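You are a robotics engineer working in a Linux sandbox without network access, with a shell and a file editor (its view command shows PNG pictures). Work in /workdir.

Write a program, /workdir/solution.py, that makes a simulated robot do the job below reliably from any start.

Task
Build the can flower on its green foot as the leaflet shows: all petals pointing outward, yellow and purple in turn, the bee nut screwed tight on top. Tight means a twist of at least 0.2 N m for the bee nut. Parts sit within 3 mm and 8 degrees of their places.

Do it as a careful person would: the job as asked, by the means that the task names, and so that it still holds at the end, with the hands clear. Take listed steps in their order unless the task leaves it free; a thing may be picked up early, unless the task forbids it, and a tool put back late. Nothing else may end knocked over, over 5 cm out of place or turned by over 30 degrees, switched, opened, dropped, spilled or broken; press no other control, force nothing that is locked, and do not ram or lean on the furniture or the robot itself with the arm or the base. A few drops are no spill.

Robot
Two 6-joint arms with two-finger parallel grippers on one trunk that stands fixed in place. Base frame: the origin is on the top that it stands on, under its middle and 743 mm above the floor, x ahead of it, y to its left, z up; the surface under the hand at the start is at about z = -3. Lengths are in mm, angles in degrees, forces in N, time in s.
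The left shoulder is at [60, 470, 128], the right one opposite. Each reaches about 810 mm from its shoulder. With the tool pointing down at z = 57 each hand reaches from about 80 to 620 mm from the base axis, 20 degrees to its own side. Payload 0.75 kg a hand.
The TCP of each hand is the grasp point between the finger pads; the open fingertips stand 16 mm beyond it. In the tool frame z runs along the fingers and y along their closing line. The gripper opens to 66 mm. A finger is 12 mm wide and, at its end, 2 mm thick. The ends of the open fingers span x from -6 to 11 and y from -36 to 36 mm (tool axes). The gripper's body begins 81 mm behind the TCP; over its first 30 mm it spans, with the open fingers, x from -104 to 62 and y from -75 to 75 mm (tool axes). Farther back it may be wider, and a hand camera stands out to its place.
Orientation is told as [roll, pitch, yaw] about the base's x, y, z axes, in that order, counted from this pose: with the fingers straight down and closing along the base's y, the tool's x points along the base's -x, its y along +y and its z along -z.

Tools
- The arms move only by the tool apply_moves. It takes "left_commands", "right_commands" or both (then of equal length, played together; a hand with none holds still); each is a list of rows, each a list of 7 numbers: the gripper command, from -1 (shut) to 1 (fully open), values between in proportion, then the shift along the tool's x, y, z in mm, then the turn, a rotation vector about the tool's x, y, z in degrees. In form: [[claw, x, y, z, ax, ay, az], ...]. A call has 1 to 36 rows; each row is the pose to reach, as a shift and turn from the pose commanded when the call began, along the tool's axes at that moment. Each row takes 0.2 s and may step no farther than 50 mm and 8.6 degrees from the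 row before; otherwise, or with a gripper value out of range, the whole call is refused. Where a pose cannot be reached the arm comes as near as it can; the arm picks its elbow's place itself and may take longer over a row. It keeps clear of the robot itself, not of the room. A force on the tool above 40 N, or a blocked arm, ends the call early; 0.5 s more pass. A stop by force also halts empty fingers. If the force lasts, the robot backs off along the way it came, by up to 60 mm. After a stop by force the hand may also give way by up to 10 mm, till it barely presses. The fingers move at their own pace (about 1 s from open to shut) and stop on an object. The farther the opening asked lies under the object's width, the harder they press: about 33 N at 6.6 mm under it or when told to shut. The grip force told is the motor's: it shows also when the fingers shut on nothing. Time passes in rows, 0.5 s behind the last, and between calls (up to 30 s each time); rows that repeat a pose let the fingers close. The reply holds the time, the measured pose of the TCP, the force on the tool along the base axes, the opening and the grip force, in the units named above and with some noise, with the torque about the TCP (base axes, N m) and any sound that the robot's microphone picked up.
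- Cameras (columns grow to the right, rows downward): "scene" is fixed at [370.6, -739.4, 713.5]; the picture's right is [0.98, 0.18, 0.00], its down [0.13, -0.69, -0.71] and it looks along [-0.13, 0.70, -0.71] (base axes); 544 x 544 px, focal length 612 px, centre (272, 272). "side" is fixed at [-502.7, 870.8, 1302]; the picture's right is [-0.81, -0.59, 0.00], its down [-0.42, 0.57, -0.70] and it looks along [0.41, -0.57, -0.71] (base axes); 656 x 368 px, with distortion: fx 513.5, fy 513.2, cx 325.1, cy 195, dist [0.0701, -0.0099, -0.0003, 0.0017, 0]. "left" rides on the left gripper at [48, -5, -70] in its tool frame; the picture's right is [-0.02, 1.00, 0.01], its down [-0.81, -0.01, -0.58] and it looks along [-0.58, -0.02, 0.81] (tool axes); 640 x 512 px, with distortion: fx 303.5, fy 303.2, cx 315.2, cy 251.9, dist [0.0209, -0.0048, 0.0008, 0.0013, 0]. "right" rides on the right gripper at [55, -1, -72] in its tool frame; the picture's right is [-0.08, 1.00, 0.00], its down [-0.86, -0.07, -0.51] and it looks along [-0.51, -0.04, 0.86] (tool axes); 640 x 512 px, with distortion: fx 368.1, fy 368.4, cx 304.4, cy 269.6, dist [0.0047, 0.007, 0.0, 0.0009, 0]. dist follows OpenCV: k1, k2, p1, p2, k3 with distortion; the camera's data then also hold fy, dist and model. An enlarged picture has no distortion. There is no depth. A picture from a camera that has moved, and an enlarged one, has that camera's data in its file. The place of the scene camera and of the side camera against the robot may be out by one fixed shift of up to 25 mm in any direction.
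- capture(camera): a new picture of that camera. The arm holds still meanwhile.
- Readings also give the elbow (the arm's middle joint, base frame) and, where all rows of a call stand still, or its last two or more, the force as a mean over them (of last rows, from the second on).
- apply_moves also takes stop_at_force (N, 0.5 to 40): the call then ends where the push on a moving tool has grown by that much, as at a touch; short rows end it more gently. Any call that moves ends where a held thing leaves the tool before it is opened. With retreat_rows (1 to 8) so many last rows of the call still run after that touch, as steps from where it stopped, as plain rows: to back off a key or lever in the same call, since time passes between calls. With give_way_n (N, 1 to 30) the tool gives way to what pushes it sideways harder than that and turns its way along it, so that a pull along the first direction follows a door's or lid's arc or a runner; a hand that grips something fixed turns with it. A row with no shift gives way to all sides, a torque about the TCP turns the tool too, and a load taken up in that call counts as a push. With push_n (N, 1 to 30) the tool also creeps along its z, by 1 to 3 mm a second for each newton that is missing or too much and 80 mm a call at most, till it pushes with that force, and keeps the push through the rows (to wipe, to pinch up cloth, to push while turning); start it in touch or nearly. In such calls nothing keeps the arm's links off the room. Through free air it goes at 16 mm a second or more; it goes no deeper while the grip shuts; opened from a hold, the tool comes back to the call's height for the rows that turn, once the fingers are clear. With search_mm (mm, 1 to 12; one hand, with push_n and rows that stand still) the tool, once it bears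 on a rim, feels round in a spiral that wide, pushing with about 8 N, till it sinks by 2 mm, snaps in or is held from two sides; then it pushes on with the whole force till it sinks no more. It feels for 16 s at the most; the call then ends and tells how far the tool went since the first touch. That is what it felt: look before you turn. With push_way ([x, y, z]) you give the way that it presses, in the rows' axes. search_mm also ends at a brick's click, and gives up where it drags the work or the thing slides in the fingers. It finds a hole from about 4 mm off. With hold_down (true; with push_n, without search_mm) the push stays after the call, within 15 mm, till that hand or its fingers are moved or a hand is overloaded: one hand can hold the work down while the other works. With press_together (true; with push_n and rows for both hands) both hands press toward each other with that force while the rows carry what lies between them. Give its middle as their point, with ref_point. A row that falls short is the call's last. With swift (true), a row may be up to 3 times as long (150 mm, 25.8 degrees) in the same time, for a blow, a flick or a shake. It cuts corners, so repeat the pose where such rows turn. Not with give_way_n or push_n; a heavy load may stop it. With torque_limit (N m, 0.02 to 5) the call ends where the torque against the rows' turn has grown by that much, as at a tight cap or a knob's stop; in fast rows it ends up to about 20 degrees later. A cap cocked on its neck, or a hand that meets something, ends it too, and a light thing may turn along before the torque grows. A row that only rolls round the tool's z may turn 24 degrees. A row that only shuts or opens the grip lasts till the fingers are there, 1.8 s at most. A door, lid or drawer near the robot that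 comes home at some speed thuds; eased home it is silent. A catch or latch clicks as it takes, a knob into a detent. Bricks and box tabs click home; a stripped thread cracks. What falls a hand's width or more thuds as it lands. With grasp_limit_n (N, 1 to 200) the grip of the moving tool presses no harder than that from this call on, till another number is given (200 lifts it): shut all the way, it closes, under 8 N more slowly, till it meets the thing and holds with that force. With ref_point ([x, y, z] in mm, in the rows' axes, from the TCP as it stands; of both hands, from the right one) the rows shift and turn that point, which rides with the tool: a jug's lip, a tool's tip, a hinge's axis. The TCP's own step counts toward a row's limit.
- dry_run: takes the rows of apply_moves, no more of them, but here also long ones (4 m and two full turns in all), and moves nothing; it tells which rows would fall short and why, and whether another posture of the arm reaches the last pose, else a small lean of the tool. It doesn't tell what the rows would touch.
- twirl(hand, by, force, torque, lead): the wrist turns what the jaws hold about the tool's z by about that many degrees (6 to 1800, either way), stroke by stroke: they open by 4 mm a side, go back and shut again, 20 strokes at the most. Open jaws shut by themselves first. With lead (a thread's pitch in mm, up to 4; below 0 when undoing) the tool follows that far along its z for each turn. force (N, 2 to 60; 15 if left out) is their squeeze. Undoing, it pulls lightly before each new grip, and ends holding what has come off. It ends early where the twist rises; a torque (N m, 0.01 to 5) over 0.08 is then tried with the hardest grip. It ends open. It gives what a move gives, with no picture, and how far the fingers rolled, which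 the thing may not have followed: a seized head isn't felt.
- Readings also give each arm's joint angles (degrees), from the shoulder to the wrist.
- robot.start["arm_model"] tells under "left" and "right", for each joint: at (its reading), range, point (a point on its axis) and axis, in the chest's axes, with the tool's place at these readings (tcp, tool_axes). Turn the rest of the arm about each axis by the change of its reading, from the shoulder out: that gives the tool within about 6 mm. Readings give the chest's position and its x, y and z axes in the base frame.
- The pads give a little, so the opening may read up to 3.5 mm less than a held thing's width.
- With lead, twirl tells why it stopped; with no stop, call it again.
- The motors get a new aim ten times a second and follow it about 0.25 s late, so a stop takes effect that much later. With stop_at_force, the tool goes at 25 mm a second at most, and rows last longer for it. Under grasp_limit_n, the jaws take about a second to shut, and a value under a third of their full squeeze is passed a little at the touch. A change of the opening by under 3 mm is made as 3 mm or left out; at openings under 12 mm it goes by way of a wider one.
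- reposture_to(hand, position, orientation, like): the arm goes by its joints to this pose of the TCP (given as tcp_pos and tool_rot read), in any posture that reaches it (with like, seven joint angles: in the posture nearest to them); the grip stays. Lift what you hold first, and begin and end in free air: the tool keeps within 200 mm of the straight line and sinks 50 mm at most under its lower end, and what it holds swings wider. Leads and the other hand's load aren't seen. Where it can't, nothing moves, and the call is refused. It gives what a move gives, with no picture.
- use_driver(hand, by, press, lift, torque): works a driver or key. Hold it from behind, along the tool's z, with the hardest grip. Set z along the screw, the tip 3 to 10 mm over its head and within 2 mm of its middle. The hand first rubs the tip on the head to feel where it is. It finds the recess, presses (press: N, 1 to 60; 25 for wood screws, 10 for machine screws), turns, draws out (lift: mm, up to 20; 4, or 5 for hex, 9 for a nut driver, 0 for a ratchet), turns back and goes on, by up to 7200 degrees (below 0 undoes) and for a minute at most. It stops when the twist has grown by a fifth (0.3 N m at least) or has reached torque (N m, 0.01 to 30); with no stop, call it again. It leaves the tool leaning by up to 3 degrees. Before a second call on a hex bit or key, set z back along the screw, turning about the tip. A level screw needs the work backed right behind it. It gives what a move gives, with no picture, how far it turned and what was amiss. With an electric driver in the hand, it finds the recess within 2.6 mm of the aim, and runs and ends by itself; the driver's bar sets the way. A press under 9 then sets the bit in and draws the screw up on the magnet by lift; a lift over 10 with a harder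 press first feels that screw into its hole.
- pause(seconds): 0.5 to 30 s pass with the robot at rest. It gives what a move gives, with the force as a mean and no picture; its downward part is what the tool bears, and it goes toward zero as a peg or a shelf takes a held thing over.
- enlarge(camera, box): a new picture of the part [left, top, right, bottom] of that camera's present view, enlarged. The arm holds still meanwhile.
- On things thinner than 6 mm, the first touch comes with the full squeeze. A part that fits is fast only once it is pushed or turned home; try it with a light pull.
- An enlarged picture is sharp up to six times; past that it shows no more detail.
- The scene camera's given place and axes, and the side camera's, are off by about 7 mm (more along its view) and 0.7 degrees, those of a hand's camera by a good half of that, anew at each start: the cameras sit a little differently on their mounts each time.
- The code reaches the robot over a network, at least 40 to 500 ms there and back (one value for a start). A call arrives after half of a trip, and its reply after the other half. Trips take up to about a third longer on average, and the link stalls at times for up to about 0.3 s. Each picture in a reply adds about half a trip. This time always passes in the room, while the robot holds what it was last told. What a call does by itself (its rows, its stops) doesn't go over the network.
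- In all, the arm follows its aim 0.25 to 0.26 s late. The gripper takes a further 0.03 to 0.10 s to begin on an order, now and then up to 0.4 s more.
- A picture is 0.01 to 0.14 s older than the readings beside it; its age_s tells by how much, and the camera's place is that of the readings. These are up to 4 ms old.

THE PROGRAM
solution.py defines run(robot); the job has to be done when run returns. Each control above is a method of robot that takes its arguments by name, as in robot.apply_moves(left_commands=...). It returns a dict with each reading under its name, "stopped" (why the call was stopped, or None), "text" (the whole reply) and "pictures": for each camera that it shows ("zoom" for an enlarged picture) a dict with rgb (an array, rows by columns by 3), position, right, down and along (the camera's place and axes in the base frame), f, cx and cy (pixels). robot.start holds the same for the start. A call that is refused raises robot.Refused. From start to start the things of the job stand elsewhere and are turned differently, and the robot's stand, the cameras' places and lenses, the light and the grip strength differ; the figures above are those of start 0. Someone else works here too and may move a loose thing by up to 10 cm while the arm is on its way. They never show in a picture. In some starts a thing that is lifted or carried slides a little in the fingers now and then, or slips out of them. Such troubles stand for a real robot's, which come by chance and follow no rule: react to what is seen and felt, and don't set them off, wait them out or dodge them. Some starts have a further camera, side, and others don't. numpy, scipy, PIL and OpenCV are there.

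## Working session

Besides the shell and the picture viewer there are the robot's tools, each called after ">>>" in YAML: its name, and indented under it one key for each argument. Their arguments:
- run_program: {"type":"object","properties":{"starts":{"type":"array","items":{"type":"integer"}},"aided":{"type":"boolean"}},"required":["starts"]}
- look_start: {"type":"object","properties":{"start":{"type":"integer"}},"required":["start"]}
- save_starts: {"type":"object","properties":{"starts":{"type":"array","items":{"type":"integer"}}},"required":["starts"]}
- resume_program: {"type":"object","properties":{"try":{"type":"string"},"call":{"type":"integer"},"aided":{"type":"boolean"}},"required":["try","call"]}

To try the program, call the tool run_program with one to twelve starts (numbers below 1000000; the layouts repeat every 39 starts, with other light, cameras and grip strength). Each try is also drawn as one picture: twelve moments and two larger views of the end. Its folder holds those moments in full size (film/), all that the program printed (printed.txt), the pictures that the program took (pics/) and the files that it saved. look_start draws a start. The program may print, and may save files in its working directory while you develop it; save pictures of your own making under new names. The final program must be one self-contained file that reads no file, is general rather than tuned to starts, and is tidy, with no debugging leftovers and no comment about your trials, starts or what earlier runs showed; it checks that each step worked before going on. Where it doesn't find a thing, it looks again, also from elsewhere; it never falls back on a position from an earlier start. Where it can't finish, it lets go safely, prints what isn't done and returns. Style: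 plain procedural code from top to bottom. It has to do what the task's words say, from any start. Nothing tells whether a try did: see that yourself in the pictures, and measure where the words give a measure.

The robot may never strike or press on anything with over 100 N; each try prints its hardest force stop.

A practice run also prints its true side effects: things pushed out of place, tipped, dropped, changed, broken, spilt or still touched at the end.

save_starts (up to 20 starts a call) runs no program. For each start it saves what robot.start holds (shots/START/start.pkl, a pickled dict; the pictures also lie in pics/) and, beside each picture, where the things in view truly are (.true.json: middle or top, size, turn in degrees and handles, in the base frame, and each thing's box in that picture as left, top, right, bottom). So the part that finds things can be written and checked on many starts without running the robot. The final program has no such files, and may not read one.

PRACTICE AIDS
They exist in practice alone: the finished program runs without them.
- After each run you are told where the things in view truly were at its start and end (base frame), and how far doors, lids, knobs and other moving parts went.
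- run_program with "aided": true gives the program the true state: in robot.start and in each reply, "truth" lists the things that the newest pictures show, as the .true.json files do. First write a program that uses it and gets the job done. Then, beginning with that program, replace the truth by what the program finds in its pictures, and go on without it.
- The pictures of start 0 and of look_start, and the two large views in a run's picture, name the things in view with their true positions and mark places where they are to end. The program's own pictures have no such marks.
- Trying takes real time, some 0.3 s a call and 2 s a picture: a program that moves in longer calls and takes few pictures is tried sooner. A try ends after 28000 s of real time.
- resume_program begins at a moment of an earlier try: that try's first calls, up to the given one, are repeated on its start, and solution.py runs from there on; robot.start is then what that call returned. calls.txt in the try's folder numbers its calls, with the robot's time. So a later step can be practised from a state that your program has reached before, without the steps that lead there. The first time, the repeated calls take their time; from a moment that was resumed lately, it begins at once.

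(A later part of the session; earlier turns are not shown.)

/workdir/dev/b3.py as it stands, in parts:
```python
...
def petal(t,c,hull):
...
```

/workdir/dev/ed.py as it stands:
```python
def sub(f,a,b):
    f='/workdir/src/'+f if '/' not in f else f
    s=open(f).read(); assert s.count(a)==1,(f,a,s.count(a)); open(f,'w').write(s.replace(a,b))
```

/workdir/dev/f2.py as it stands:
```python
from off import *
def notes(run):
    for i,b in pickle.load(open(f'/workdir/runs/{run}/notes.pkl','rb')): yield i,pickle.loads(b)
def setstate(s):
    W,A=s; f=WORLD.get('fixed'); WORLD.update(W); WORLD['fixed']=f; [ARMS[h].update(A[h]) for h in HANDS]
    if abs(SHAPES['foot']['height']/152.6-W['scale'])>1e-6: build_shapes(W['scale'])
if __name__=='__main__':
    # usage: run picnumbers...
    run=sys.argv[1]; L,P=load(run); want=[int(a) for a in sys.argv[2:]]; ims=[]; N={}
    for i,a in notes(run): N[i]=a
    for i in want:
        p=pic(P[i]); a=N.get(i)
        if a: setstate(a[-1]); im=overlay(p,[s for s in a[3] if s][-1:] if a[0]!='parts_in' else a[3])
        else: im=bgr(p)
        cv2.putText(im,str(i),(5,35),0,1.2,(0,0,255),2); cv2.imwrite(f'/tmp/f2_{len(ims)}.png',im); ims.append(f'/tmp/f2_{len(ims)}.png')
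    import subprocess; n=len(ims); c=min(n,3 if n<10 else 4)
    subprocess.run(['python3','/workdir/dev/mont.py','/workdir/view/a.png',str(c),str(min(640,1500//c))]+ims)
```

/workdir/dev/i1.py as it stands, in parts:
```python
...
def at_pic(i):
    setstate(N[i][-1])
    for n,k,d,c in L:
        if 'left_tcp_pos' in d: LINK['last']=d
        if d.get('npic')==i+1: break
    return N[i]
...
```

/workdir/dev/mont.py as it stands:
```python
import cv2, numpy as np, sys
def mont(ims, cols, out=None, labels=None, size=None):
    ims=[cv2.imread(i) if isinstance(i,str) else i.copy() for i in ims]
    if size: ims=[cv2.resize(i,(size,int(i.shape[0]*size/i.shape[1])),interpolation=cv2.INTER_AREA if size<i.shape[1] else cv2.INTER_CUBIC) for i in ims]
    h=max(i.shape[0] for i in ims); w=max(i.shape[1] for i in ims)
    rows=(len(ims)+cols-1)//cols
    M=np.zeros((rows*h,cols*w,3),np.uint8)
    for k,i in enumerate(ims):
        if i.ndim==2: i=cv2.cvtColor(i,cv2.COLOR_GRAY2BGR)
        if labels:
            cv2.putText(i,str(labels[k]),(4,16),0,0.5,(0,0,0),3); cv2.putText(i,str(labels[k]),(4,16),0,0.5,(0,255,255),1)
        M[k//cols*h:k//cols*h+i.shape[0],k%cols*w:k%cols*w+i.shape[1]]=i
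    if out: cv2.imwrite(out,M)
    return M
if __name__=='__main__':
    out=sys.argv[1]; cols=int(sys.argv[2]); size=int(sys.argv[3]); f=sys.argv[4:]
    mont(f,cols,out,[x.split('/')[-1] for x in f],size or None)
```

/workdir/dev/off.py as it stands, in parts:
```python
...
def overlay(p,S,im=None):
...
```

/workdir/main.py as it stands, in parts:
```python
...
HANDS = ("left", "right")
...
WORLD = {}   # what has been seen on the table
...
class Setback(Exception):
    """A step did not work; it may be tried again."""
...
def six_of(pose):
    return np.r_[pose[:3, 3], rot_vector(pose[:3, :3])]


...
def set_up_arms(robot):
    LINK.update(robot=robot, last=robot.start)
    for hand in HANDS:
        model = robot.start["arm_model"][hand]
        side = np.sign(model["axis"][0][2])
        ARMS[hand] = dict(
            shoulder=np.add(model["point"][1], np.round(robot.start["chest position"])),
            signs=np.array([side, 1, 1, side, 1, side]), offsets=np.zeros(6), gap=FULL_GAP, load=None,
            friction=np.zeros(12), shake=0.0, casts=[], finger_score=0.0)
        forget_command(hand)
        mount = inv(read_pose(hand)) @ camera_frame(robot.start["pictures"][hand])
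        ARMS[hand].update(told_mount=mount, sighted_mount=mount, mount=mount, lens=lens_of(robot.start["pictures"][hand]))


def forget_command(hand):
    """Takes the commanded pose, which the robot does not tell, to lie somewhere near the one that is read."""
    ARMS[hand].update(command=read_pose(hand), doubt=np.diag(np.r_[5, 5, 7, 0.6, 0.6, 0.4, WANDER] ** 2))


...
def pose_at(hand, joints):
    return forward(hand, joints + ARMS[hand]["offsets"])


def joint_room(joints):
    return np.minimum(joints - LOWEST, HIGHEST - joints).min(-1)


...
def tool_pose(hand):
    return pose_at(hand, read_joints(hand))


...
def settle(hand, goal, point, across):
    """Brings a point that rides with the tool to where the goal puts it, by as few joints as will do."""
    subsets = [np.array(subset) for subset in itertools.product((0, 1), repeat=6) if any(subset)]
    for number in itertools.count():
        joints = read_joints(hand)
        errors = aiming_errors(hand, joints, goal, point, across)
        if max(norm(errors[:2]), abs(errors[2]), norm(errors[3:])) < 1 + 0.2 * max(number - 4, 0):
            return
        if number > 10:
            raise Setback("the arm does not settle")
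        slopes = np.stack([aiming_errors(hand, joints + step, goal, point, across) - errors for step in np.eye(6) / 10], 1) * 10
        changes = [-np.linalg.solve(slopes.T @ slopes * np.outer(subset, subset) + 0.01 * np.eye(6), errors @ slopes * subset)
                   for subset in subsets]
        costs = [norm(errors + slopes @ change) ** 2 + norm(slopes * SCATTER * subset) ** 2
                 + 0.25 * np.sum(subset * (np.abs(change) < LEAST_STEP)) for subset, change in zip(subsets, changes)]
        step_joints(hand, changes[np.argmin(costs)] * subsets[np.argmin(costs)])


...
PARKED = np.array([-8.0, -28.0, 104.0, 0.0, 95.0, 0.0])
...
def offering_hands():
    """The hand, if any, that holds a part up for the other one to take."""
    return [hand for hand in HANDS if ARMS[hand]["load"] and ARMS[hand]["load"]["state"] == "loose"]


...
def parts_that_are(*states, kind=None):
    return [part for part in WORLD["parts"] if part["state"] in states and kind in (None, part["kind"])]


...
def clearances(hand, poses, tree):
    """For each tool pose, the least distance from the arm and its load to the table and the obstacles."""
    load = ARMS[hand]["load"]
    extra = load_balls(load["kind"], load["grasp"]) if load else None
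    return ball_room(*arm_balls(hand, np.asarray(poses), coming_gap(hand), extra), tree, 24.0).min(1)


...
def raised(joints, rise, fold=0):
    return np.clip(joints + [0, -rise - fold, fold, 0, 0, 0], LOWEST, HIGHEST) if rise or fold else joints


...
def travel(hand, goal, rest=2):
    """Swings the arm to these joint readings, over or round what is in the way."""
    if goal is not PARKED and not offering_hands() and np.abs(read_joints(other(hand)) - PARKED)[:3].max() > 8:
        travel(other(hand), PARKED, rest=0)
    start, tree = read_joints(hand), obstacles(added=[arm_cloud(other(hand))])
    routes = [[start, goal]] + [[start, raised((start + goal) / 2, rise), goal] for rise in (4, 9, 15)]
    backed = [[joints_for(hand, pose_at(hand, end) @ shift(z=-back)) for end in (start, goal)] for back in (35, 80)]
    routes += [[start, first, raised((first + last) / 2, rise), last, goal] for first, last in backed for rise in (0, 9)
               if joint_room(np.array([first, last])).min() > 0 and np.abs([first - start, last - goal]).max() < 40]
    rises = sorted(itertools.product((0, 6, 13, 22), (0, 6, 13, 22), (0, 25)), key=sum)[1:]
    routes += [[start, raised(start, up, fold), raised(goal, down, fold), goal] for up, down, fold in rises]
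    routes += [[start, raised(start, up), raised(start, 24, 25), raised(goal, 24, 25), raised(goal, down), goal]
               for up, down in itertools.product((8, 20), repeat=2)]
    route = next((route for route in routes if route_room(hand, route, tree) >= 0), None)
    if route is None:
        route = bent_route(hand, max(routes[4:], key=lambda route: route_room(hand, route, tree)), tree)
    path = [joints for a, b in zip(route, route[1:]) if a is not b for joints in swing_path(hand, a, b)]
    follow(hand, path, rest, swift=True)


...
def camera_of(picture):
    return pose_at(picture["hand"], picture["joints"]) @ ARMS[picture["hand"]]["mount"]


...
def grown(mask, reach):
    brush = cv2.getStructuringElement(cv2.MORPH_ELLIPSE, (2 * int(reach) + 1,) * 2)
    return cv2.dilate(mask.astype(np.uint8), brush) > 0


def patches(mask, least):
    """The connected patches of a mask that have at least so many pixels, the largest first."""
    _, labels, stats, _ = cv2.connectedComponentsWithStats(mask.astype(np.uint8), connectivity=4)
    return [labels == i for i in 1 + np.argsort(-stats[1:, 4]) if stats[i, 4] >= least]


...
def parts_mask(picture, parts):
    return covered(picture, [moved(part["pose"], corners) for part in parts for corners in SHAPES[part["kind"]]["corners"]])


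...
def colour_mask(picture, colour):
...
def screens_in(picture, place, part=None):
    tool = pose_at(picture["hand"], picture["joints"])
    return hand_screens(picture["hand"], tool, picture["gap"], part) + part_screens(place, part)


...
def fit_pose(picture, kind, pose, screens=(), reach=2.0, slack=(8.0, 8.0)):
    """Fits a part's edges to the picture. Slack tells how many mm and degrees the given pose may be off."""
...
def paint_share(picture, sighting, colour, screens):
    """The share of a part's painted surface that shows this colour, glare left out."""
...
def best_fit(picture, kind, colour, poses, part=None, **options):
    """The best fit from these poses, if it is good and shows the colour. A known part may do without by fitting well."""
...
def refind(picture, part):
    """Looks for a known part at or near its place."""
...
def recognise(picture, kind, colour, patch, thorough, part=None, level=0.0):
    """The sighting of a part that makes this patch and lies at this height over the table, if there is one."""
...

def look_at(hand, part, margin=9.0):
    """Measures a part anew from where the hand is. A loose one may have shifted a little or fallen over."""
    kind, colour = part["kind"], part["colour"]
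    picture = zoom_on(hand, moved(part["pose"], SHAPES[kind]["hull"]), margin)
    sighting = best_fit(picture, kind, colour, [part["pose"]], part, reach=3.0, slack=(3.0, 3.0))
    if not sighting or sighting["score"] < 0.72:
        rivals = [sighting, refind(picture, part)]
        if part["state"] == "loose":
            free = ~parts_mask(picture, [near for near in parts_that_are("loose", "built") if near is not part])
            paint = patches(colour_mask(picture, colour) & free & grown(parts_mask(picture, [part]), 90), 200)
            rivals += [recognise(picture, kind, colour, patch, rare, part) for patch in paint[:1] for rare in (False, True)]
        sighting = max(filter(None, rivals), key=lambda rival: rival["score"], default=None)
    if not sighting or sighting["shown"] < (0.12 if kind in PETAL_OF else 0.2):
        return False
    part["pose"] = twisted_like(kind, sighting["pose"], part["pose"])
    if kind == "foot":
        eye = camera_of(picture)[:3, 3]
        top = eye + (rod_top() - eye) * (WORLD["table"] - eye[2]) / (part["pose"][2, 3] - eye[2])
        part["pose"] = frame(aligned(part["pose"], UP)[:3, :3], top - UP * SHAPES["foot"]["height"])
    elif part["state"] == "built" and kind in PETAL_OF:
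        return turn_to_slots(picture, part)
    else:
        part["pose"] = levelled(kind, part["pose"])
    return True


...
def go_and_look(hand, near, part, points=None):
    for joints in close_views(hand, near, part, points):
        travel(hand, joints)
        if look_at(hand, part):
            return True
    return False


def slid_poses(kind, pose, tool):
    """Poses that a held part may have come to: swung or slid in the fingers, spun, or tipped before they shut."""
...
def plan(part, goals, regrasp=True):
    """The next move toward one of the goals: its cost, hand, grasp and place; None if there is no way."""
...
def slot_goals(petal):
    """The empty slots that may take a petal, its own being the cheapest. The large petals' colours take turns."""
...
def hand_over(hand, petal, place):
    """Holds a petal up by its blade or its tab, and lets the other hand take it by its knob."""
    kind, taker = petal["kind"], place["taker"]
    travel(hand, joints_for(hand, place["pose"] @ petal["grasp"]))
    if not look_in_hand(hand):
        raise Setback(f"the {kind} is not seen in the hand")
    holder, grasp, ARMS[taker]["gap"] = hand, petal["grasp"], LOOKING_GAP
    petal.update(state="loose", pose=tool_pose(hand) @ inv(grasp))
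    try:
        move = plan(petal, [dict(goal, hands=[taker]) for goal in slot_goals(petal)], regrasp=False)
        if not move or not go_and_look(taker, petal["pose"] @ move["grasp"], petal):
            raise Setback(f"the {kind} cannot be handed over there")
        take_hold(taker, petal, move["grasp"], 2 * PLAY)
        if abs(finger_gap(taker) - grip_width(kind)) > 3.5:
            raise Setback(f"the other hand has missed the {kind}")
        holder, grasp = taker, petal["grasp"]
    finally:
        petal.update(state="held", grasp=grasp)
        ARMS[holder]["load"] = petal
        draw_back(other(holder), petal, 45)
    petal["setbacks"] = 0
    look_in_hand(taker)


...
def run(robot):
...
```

View /workdir/view/a.png

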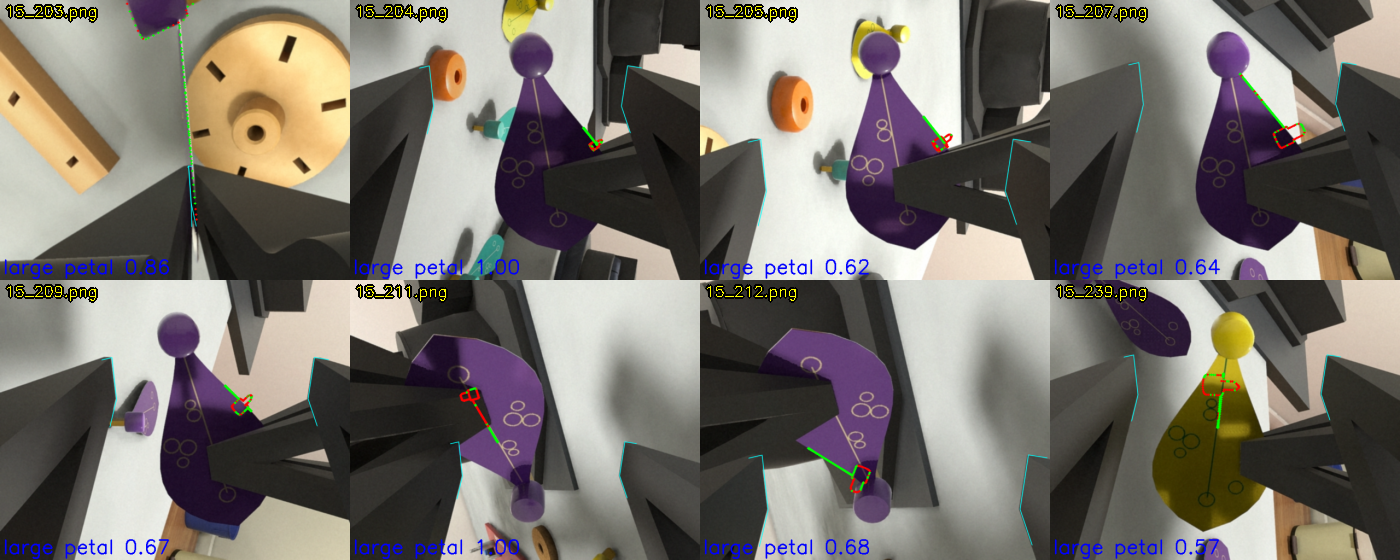

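```bash
cd /workdir && cat src/50_fitting.py; cat dev/k3.py
```

```text
# ---------------------------------------------------------------- finding a part's pose in a picture

GOOD_FIT = 0.55


def facing_edges(shape, eye):
    """Which edge samples show from this place in the part's frame, unless something is in front."""
    edges = shape["edges"]
    first, second = (np.einsum("ij,ij->i", eye - edges[:, :3], edges[:, i:i + 3]) > 0 for i in (6, 9))
    return np.flatnonzero(np.where(edges[:, 12] < 0, first & second, (first != second) | (first & (edges[:, 12] > 0))))


def behind(points, eye, planes, margin=0.0):
    """Which points a convex solid hides from the eye."""
    slope = (eye - points) @ planes[:, :3].T
    crossing = (margin - points @ planes[:, :3].T - planes[:, 3]) / np.where(slope == 0, 1e-9, slope)
    return np.where(slope < 0, crossing, 0).max(1, initial=0) < np.where(slope >= 0, crossing, 1).min(1, initial=1)


def hand_screens(hand, tool, gap, part=None):
    """What the hand and its load put in the camera's way, as (pose, planes)."""
    screens, load = [(tool, planes_of(corners)) for corners in finger_solids(gap)], ARMS[hand]["load"]
    if load and load is not part:
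        screens += [(tool @ inv(load["grasp"]), planes) for planes in SHAPES[load["kind"]]["planes"]]
    return screens


def part_screens(place, part=None):
    """What stands in a camera's way near a place, as (pose, planes)."""
    fingers = [(tool_pose(hand), planes_of(corners)) for hand in offering_hands() for corners in finger_solids(finger_gap(hand))]
    return fingers + [(near["pose"], planes) for near in parts_that_are("loose", "built")
                      if near is not part and norm((middle_of(near) - place)[:2]) < 100
                      for planes in SHAPES[near["kind"]]["planes"]]


def screens_in(picture, place, part=None):
    tool = pose_at(picture["hand"], picture["joints"])
    return hand_screens(picture["hand"], tool, picture["gap"], part) + part_screens(place, part)


def unscreened(points, eye, screens, margin=0.3):
    free = np.ones(len(points), bool)
    for pose, planes in screens:
        back = inv(pose)
        free[free] = ~behind(moved(back, points[free]), moved(back, eye), planes, margin)
    return free


def middle_of(part):
    return moved(part["pose"], SHAPES[part["kind"]]["middle"])


def seen_edges(picture, kind, pose, screens):
    """The edge samples that the picture shows, and their share of those that face the camera."""
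    shape, camera = SHAPES[kind], camera_of(picture)
    eye = moved(inv(pose), camera[:3, 3])
    chosen = facing_edges(shape, eye)
    for piece, planes in enumerate(shape["planes"]):
        chosen = chosen[(shape["edges piece"][chosen] == piece) | ~behind(shape["edges"][chosen, :3], eye, planes, -0.05)]
    points = moved(pose, shape["edges"][chosen, :3])
    shown = inside(picture, pixels(picture, moved(inv(camera), points))) & unscreened(points, camera[:3, 3], screens)
    return shape["edges"][chosen[shown]], shown.sum() / max(len(shown), 1)


def drawn_edges(picture, local, edges):
    """The pixels of edge samples, and the edges' normals in the picture."""
    spots = pixels(picture, moved(local, edges[:, :3]))
    ways = unit(pixels(picture, moved(local, edges[:, :3] + 0.1 * edges[:, 3:6])) - spots)
    return spots, ways[:, ::-1] * [-1, 1]


def contrasts(picture, spots, normals, reach):
    """The strength of an edge of the right direction at each offset along the normals."""
    step = max(0.5, reach / 20)
    offsets = np.arange(-int(reach / step) - 2, int(reach / step) + 3) * step
    grid = spots[:, None] + normals[:, None] * offsets[:, None]
    left, middle, right = (cv2.remap(picture["rgb"], np.float32(grid + side * normals[:, None, ::-1] * [-1.5, 1.5]),
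                                     None, cv2.INTER_LINEAR, borderMode=cv2.BORDER_REPLICATE) for side in (-1, 0, 1))
    mean = (left + middle + right) / 3
    across = norm(mean[:, 2:] - mean[:, :-2], axis=2) / min(2 * step, 3)
    return offsets[1:-1], np.maximum(across - norm(left - right, axis=2)[:, 1:-1] / 3, 0)


def nearest_edges(picture, spots, normals, reach):
    """How far along each normal the picture's edge lies, and whether there is one."""
    offsets, strength = contrasts(picture, spots, normals, reach)
    before, at, after = strength[:, :-2], strength[:, 1:-1], strength[:, 2:]
    peaks = at * (at >= before) * (at > after) * (at > 1.5)
    best = np.arange(len(spots)), (np.sqrt(peaks) * np.exp(-1.2 * (offsets[1:-1] / reach) ** 2)).argmax(1)
    fine = 0.5 * (before - after)[best] / np.minimum((before - 2 * at + after)[best], -1e-6)
    return offsets[1:-1][best[1]] + np.clip(fine, -1, 1) * (offsets[1] - offsets[0]), peaks[best] > 0


def edge_slopes(picture, local, edges, normals):
    """How many pixels each edge moves for a shift or a turn in the part's own frame."""
    points = moved(local, edges[:, :3])
    pull = np.c_[normals, -(normals * points[:, :2]).sum(1) / points[:, 2]] * picture["focal"] / points[:, 2:]
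    pull = pull @ local[:3, :3]
    return np.c_[pull, np.radians(np.cross(edges[:, :3], pull))]


def slide_onto_edges(picture, local, edges, reach, depth):
    """Shifts a pose in the camera's frame to where most of its edges meet edges of the picture."""
    spots, normals = drawn_edges(picture, local, edges)
    ray = moved(local, edges[:, :3]).mean(0)
    per_mm = picture["focal"] / ray[2]
    steps = np.linspace(-reach, reach, 2 * int(min(reach * per_mm / 1.5, 12)) + 3)
    shifts = np.array(list(itertools.product(steps, steps, np.linspace(-depth, depth, 5))))
    shifts = shifts * [1, 1, 0] + shifts[:, 2:] * unit(ray)
    travels = shifts @ local[:3, :3] @ edge_slopes(picture, local, edges, normals)[:, :3].T
    offsets, strength = contrasts(picture, spots, normals, np.abs(travels).max())
    strength = cv2.GaussianBlur(strength / (strength + 8), (3, 1), 0.6)
    cells = np.round((travels - offsets[0]) / (offsets[1] - offsets[0])).astype(int)
    return shift(*shifts[strength[np.arange(len(edges)), cells].sum(1).argmax()]) @ local


def fit_pose(picture, kind, pose, screens=(), reach=2.0, slack=(8.0, 8.0)):
    """Fits a part's edges to the picture. Slack tells how many mm and degrees the given pose may be off."""
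    camera = camera_of(picture)
    prior = local = inv(camera) @ pose
    stiffness = np.diag(np.repeat(slack, 6 // len(slack)) ** -2.0)
    per_mm = picture["focal"] / max(moved(local, SHAPES[kind]["middle"])[2], 40)
    widest = max(3.0, per_mm * min(reach, SHAPES[kind]["radius"] / 20))
    for turn_number, window in enumerate([*np.geomspace(widest, 2.5, 7), 2.5, 2.5]):
        if turn_number % 4 == 0:
            edges, shown = seen_edges(picture, kind, camera @ local, screens)
            if len(edges) < 20:
                return dict(kind=kind, pose=pose, score=0.0, shown=0.0)
        if turn_number == 0:
            local = slide_onto_edges(picture, local, edges[::1 + len(edges) // 160], reach, slack[0] / 2)
        spots, normals = drawn_edges(picture, local, edges)
        gaps, found = nearest_edges(picture, spots, normals, window)
        slopes, step = edge_slopes(picture, local, edges, normals), np.zeros(6)
        for width in window / np.array([1, 2, 3.5]):
            weights = found / (1 + ((gaps - slopes @ step) / width) ** 2) ** 2 * 1200 / len(edges) / window ** 2
            knowledge = slopes.T @ (slopes * weights[:, None])
            step = np.linalg.solve(knowledge + stiffness, slopes.T @ (weights * gaps) + stiffness @ six_of(inv(local) @ prior))
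        local = local @ nudge(step)
    score = np.mean(found & (np.abs(gaps - slopes @ step) < max(0.8, 0.1 * per_mm)))
    return dict(kind=kind, pose=camera @ local, local=local, score=score, shown=shown, hand=picture["hand"],
                joints=picture["joints"], scale=WORLD["scale"], doubt=inv(knowledge + stiffness))


def paint_share(picture, sighting, colour, screens):
    """The share of a part's painted surface that shows this colour, glare left out."""
    shape, local = SHAPES[sighting["kind"]], sighting["local"]
    skin, eye = shape["skin"][shape["painted"]], inv(local)[:3, 3]
    skin = skin[np.einsum("ij,ij->i", unit(eye - skin[:, :3]), skin[:, 3:]) > 0.3]
    spots = pixels(picture, moved(local, skin[:, :3]))
    spots = spots[inside(picture, spots) & unscreened(moved(sighting["pose"], skin[:, :3]), camera_of(picture)[:3, 3], screens)]
    right = values_at(colour_mask(picture, colour), spots)
    glare = ~right & (values_at(picture["rgb"], spots).max(1, initial=0) > 205) & (values_at(tones(picture)[1], spots) < 0.3)
    return right.sum() / (3 + np.sum(~glare))


def turned_rests(kind, rests):
    """The given poses, each turned about the vertical in fine steps."""
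    period, step = SHAPES[kind]["period"], min(20.0, 300 / SHAPES[kind]["radius"])
    return [turn("z", angle) @ rest for rest in rests
            for angle in np.arange(0, max(period, 1) if abs(rest[2, 2]) > 0.9999 else 360, step)]


def likely_poses(picture, kind, patch, place, rests, count):
    """The best of the given ways to lie near a place, by coarse edges and by a patch of the part's colour."""
    shape, camera = SHAPES[kind], camera_of(picture)
    back = inv(camera)
    cell = max(0.5, shape["radius"] / 42)
    shrink = min(1.0, moved(back, place)[2] / picture["focal"] / cell)
    small = dict(focal=picture["focal"] * shrink, centre=(picture["centre"] + 0.5) * shrink - 0.5)
    corner = pixels(small, moved(back, place)) - 64
    small["centre"] = small["centre"] - corner
    rgb, paint = (cv2.warpAffine(cv2.resize(image, None, fx=shrink, fy=shrink, interpolation=cv2.INTER_AREA),
                                 np.c_[np.eye(2), -corner], (128, 128), borderMode=cv2.BORDER_REPLICATE)
                  for image in (picture["rgb"], np.float32(patch)))
    slope = (cv2.Sobel(rgb, -1, 1, 0) + 1j * cv2.Sobel(rgb, -1, 0, 1)) / 8
    grain = (slope ** 2).sum(2) / ((np.abs(slope) ** 2).sum(2) + 60)
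    waves = np.fft.fftfreq(128) ** 2
    grain, paint = np.fft.fft2(grain) * np.exp(-16 * (waves + waves[:, None])), np.fft.fft2(paint)
    skin, ranked = shape["skin"][shape["painted"]], []
    for rest in rests:
        local = back @ shift(*(place - moved(rest, shape["middle"]))[:2], WORLD["table"]) @ rest
        eye = inv(local)[:3, 3]
        spots, normals = drawn_edges(small, local, shape["edges"][facing_edges(shape, eye)])
        facing = np.maximum(np.einsum("ij,ij->i", unit(eye - skin[:, :3]), skin[:, 3:]), 0)
        match = 0
        for seen, where, weights in ((grain, spots, (normals @ [1, 1j]) ** 2 / len(spots)),
                                     (paint, pixels(small, moved(local, skin[:, :3])), 0.3 * facing / (facing.sum() + 1e-6))):
            pattern = np.zeros((128, 128), np.complex64)
            np.add.at(pattern, tuple(np.round(where[:, ::-1]).astype(int).T % 128), weights)
            match = match + seen * np.fft.fft2(pattern).conj()
        match = np.fft.ifft2(match).real
        way = wrap(np.array(np.unravel_index(match.argmax(), match.shape))[::-1], 128)
        middle = moved(camera @ local, shape["middle"])
        target = on_level(picture, pixels(picture, moved(back, middle)) + way / shrink, middle[2] - WORLD["table"])[0]
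        ranked.append((match.max(), shift(*target - middle) @ camera @ local))
    chosen = []
    for _, pose in sorted(ranked, key=lambda entry: -entry[0]):
        if len(chosen) < count and all(np.trace(pose[:3, :3].T @ taken[:3, :3]) < 2.94 for taken in chosen):
            chosen.append(pose)
    return chosen


def right_way_round(picture, sighting):
    """Tells the two faces of a fallen nut apart: the one with the bee is full of sharp edges."""
    over = shift(z=NUT_HEIGHT * WORLD["scale"]) @ turn("x", 180)
    near, far = sorted((sighting["local"], sighting["local"] @ over), key=lambda local: -inv(local)[2, 3])
    figure, face, core, bore = (
        covered(picture, [moved(camera_of(picture) @ near, WORLD["scale"] * np.r_[circle(r, NUT_HEIGHT, 24), circle(r, z, 24)])])
        for r, z in ((9.5, NUT_HEIGHT + 10), (14, NUT_HEIGHT), (11, NUT_HEIGHT), (5, NUT_HEIGHT)))
    per_mm = picture["focal"] / near[2, 3]
    busy = (steepness(picture) * per_mm > 0.35) & figure & (core | ~face) & ~bore & ~finger_mask(picture)
    local = near if busy.sum() > 22 * per_mm ** 2 else far
    return dict(sighting, local=local, pose=camera_of(picture) @ local)


def best_fit(picture, kind, colour, poses, part=None, **options):
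    """The best fit from these poses, if it is good and shows the colour. A known part may do without by fitting well."""
    screens, best = screens_in(picture, poses[0][:3, 3], part), None
    for pose in poses:
        sighting = fit_pose(picture, kind, pose, screens, **options)
        if 0.33 < sighting["score"]:
            again = fit_pose(picture, kind, sighting["pose"], screens, **dict(options, reach=1.2))
            sighting = again if again["score"] > sighting["score"] - 0.03 else sighting
        better = sighting["score"] > (best["score"] if best else GOOD_FIT)
        if better and (not colour or part and sighting["score"] > 0.78 or paint_share(picture, sighting, colour, screens) > 0.35):
            best = dict(sighting, colour=colour)
            if best["score"] > 0.85:
                break
    if best and colour == "brass" and (best["pose"][2, 2] < 0.9 or 9 < lowest_point(best) < 22 and WORLD["surveyed"]):
        return right_way_round(picture, best)
    return best


def ways_to_lie(kind, thorough):
    """The poses in which a part is looked for: the common ones, or the rare ones and any slant."""
    rests = SHAPES[kind]["rests"]
    if not thorough:
        return turned_rests(kind, rests.values() if "petal" in kind else [rests["upright"]])
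    slants = [turn("y", pitch) @ turn("x", roll) for pitch in (-40, -12, 15) for roll in range(15, 360, 30)]
    if "petal" not in kind:
        slants = [*list(rests.values())[1:], turn("x", 20), turn("x", 45), turn("x", 135)]
    return turned_rests(kind, [shift(z=-moved(pose, SHAPES[kind]["hull"])[:, 2].min()) @ pose for pose in slants])


from i1 import *
import main
for i in map(int,sys.argv[2:]):
    a=at_pic(i); hand=a[1]; part=WORLD['parts'][a[2]]; p=pic(P[i]); main.zoom_on=lambda *a: p; t=time.time()
    if a[0]=='in_hand':
        ARMS[hand]['load']=part; b=part['grasp']; r=look_in_hand(hand); print(i,r,six_of(inv(b)@part['grasp']),time.time()-t)
    else:
        b=part['pose']; r=look_at(hand,part); print(i,r,part['pose'][:3,2:].T,time.time()-t)
```

```bash
cd /workdir/dev && cat i1.py | head -30 && cat > n1.py <<'E'
from i1 import *
import main
ims=[]
for i in map(int,sys.argv[2:]):
    a=at_pic(i); hand=a[1]; part=WORLD['parts'][a[2]]; p=pic(P[i])
    print(i,offering_hands(),part['state'])
    scr=screens_in(p,part['pose'][:3,3],part)
    for reach,slack in ((3,(3,3)),(6,(6,6)),(9,(8,8))):
        s=fit_pose(p,part['kind'],part['pose'],scr,reach,slack); s2=fit_pose(p,part['kind'],s['pose'],scr,1.2,slack)
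        print('  ',reach,'%.2f %.2f'%(s['score'],s2['score']),six_of(inv(part['pose'])@s2['pose']).round(1),(s2['pose']-part['pose'])[:3,3].round(1), 'local' in s2 and round(paint_share(p,s2,part['colour'],scr),2))
    s0=dict(s2,pose=part['pose'],local=inv(camera_of(p))@part['pose'])
    f=f'/tmp/n{i}.png'; cv2.imwrite(f,overlay(p,[s0])); ims.append(f)
import subprocess; subprocess.run(['python3','mont.py','/workdir/view/a.png','4','350']+ims)
E
OMP_NUM_THREADS=1 python3 n1.py 047_start15 204 207 211 239
```

```text
from f2 import *
run=sys.argv[1]; L,P=load(run); N=dict(notes(run))
W,A=pickle.load(open(sorted(glob.glob(f'/workdir/runs/{run}/state_*.pkl'))[0],'rb')); WORLD.update(W)
def at_pic(i):
    setstate(N[i][-1])
    for n,k,d,c in L:
        if 'left_tcp_pos' in d: LINK['last']=d
        if d.get('npic')==i+1: break
    return N[i]
def desc(m):
    if not m: return 'NONE'
    g=m['grasp']; return '%.1f %s az %.0f lean %.0f steps %d'%(m['cost'],m['hand'][0],wrap(bearing(g[:3,1])-90),np.degrees(np.arctan2(g[2,0],-g[2,2])),m['steps'])
if __name__=='__main__':
  for i in map(int,sys.argv[2:]):
    a=at_pic(i); part=WORLD['parts'][a[2]]; hand=a[1]; ARMS[hand]['load']=part
    print(moved(part['grasp'],FINGERTIP), part['grasp'][:3,2], part['pose'][:3,3], foot()['pose'][:3,3])
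    tree=obstacles(part); g=part['grasp'][None]
    for pl in goals_for(part):
        print(pl['slot'],reach_costs(pl,g).ravel(),[ (joints_for(hand,t[0]).round(), ease(hand,t,grip_width(part['kind'])+PLAY,tree).round(2)) for t in tool_ways(pl,g)])
    t=time.time(); print(desc(plan(part,goals_for(part))),time.time()-t, np.array(free_spots(part,tree)))
204 ['right'] loose
   3 0.39 0.41 [ 0.   0.8  0.7 -4.1 -0.7  0.8] [0.  0.4 1. ] 0.71
   6 0.38 0.37 [ 0.1  0.8  0.3 -4.3 -0.5  0.4] [-0.1  0.   0.8] 0.71
   9 0.37 0.39 [ 0.1  0.8  0.4 -4.1 -0.5  0.5] [-0.1  0.1  0.9] 0.72
207 ['right'] loose
   3 0.38 0.40 [-0.1  0.8  0.2 -4.1  0.1 -0.7] [-0.3  0.1  0.7] 0.69
   6 0.45 0.46 [ 0.1  0.7 -0.9 -4.   1.3 -0.9] [-0.9 -0.6  0.2] 0.67
   9 0.41 0.37 [-0.2  0.8  0.3 -4.2  0.2 -0.8] [-0.2  0.1  0.8] 0.68
211 ['right'] loose
   3 0.37 0.35 [ 0.1  0.  -2.8 -6.9  1.6 -1.2] [-1.5 -2.2 -1. ] 0.67
   6 0.35 0.43 [-1.3  0.2 -4.2 -4.6  3.9 -1.4] [-1.  -4.1 -1.3] 0.65
   9 0.35 0.44 [-2.3  0.3 -5.5 -3.8  0.9 -0.5] [-0.9 -5.6 -1.7] 0.69
239 ['right'] loose
   3 0.44 0.45 [-0.4  1.7  1.7 -1.5  0.7  0.4] [0.3 1.  2.2] 0.9
   6 0.43 0.45 [-0.4  1.7  1.3 -2.1  1.   0.1] [0.1 0.7 2.1] 0.91
   9 0.31 0.32 [-1.7 -3.8  6.7 -2.7  6.5 -0.9] [ 6.6  4.4 -0.2] 0.86
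```

View /workdir/view/a.png

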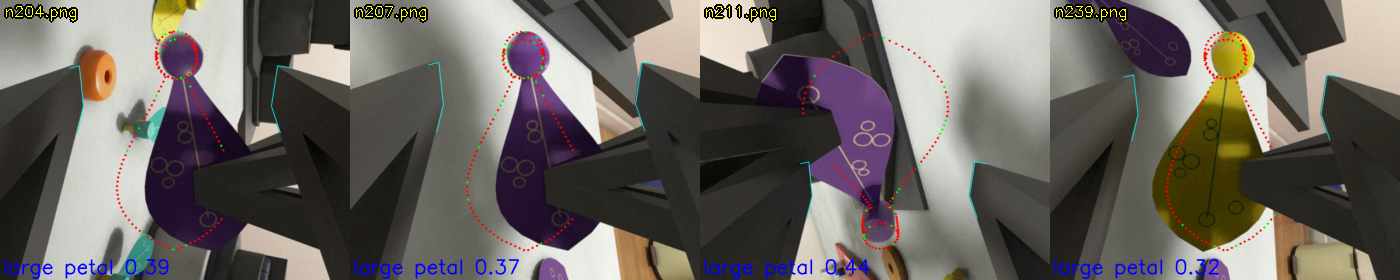

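```bash
cd /workdir/dev && cat > /tmp/e.py <<'E'
from ed import sub
sub('65_looking.py','''def look_at(hand, part, margin=9.0):
    """Measures a part anew from where the hand is. A loose one may have shifted a little or fallen over."""
''','''def sightings_near(picture, part):
    """Tries for a known part that has shifted a little, fallen over, or slid in the hand that offers it."""
    kind, colour = part["kind"], part["colour"]
    if offering_hands():
        poses = slid_poses(kind, part["pose"], tool_pose(offering_hands()[0]))
        return [best_fit(picture, kind, colour, poses, part, reach=5.0, slack=(4.0, 8.0))]
    sightings = [refind(picture, part)]
    if part["state"] == "loose":
        free = ~parts_mask(picture, [near for near in parts_that_are("loose", "built") if near is not part])
        paint = patches(colour_mask(picture, colour) & free & grown(parts_mask(picture, [part]), 90), 200)
        sightings += [recognise(picture, kind, colour, patch, rare, part) for patch in paint[:1] for rare in (False, True)]
    return sightings


def look_at(hand, part, margin=9.0):
    """Measures a part anew from where the hand is."""
''')
sub('65_looking.py','''        rivals = [sighting, refind(picture, part)]
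        if part["state"] == "loose":
            free = ~parts_mask(picture, [near for near in parts_that_are("loose", "built") if near is not part])
            paint = patches(colour_mask(picture, colour) & free & grown(parts_mask(picture, [part]), 90), 200)
            rivals += [recognise(picture, kind, colour, patch, rare, part) for patch in paint[:1] for rare in (False, True)]
        sighting = max(filter(None, rivals), key=lambda rival: rival["score"], default=None)
''','''        sighting = max(filter(None, [sighting, *sightings_near(picture, part)]), key=lambda rival: rival["score"], default=None)
''')
sub('80_handling.py','''        move = plan(petal, [dict(goal, hands=[taker]) for goal in slot_goals(petal)], regrasp=False)
        if not move or not go_and_look(taker, petal["pose"] @ move["grasp"], petal):
            raise Setback(f"the {kind} cannot be handed over there")
''','''        for _ in range(2):
            move = plan(petal, [dict(goal, hands=[taker]) for goal in slot_goals(petal)], regrasp=False)
            if not move or not go_and_look(taker, petal["pose"] @ move["grasp"], petal):
                raise Setback(f"the {kind} cannot be handed over there")
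''')
sub('30_space.py','''    routes = [[start, goal]] + [[start, raised(''','''    if goal is not PARKED and (joint_room(goal) < -3 or clearances(hand, [pose_at(hand, goal)], tree)[0] < -5):
        raise Setback("the arm has no room there")
    routes = [[start, goal]] + [[start, raised(''')
sub('10_arm.py','''            forget_command(hand)
            raise Setback(reply["stopped"] or "the arm fell short")''','''            for side in HANDS:
                forget_command(side)
            raise Setback(reply["stopped"] or "the arm fell short")''')
sub('10_arm.py','''        if number > 10:
            raise Setback("the arm does not settle")''','''        if number > 10:
            forget_command(hand)
            raise Setback("the arm does not settle")''')
E
python3 - < /tmp/e.py; cd .. && dev/build.sh; cd dev; OMP_NUM_THREADS=1 python3 - <<'E'
import sys; sys.argv=['x','047_start15']
from i1 import *
import main
for i in (204,205,207,209,211,212,239,217):
    a=at_pic(i); hand=a[1]; part=WORLD['parts'][a[2]]; p=pic(P[i]); t=time.time()
    s=sightings_near(p,part)[0]; print(i, s and (round(s['score'],2),round(s['shown'],2),six_of(inv(part['pose'])@s['pose']).round(1)),round(time.time()-t,1))
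E
cd ..; grep -h "does not settle" runs/04[17]_*/dbg.txt runs/039_*/dbg.txt | grep -v STEP | cut -c1-120
```

```text
204 (np.float64(0.84), np.float64(0.89), array([-0. ,  0.8,  1.4, -4.8, -1.7,  9.8])) 0.6
205 (np.float64(0.78), np.float64(0.89), array([-0. ,  0.7,  1.7, -5.1, -0.8,  9.8])) 0.6
207 (np.float64(0.87), np.float64(0.88), array([-0.3,  0.8,  1.7, -4.4, -1.1, 10.6])) 0.1
209 (np.float64(0.83), np.float64(0.89), array([ 0. ,  1.8,  1.8, -5.8, -1.3, 15.3])) 0.6
211 (np.float64(0.61), np.float64(0.86), array([-1.3,  0.1, -4.6, -5.6,  0.1, 18.5])) 0.6
212 (np.float64(0.61), np.float64(0.86), array([-0.2,  0.5, -2.9, -5.7, -1.8, 17.9])) 0.6
239 (np.float64(0.84), np.float64(0.92), array([-0.4,  1.7,  1.8, -2. ,  0.5, -8.8])) 0.6
217 (np.float64(0.89), np.float64(0.99), array([-0.4,  0.6, -0.1,  0.3, -0.9,  0.7])) 0.0
[588 790s p257]     settle the arm does not settle 11 [-1.3  0.2  0.1] [ 1.  -0.9 -0.2]
[411 633s p217]     settle the arm does not settle 11 [ 0.6 -0.1 -0.4] [ 0.9  0.7 -0.3]
[510 702s p242]     settle the arm does not settle 11 [-13.2   3.1   0.2] [-7.4  1.   0.4]
[510 702s p242] SET_ASIDE right the arm does not settle calls 14
[542 746s p244]     settle the arm does not settle 11 [-6.1  5.1  1.4] [-3.7  3.1  0.2]
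[557 769s p245]     settle the arm does not settle 11 [-7.2  4.6  0.2] [-3.6  2.6  1. ]
[583 803s p246]     settle the arm does not settle 11 [-1.8  1.5  0. ] [-2.2  1.5  0.2]
[608 836s p247]     settle the arm does not settle 11 [-1.3  3.9  0.4] [-1.9  1.7  0.5]
[652 895s p252]     settle the arm does not settle 11 [-10.9   5.4  -0.3] [-5.6  3.1  0.8]
[669 916s p255]     settle the arm does not settle 11 [-7.4  5.8 -0.8] [-3.5  2.7 -0.5]
[665 880s p281]     settle the arm does not settle 11 [1.1 1.4 0.7] [-0.6  1.1  0.9]
[716 861s p306]     settle the arm does not settle 11 [4.9 2.1 2.9] [-1.4 -3.2  0.2]
```

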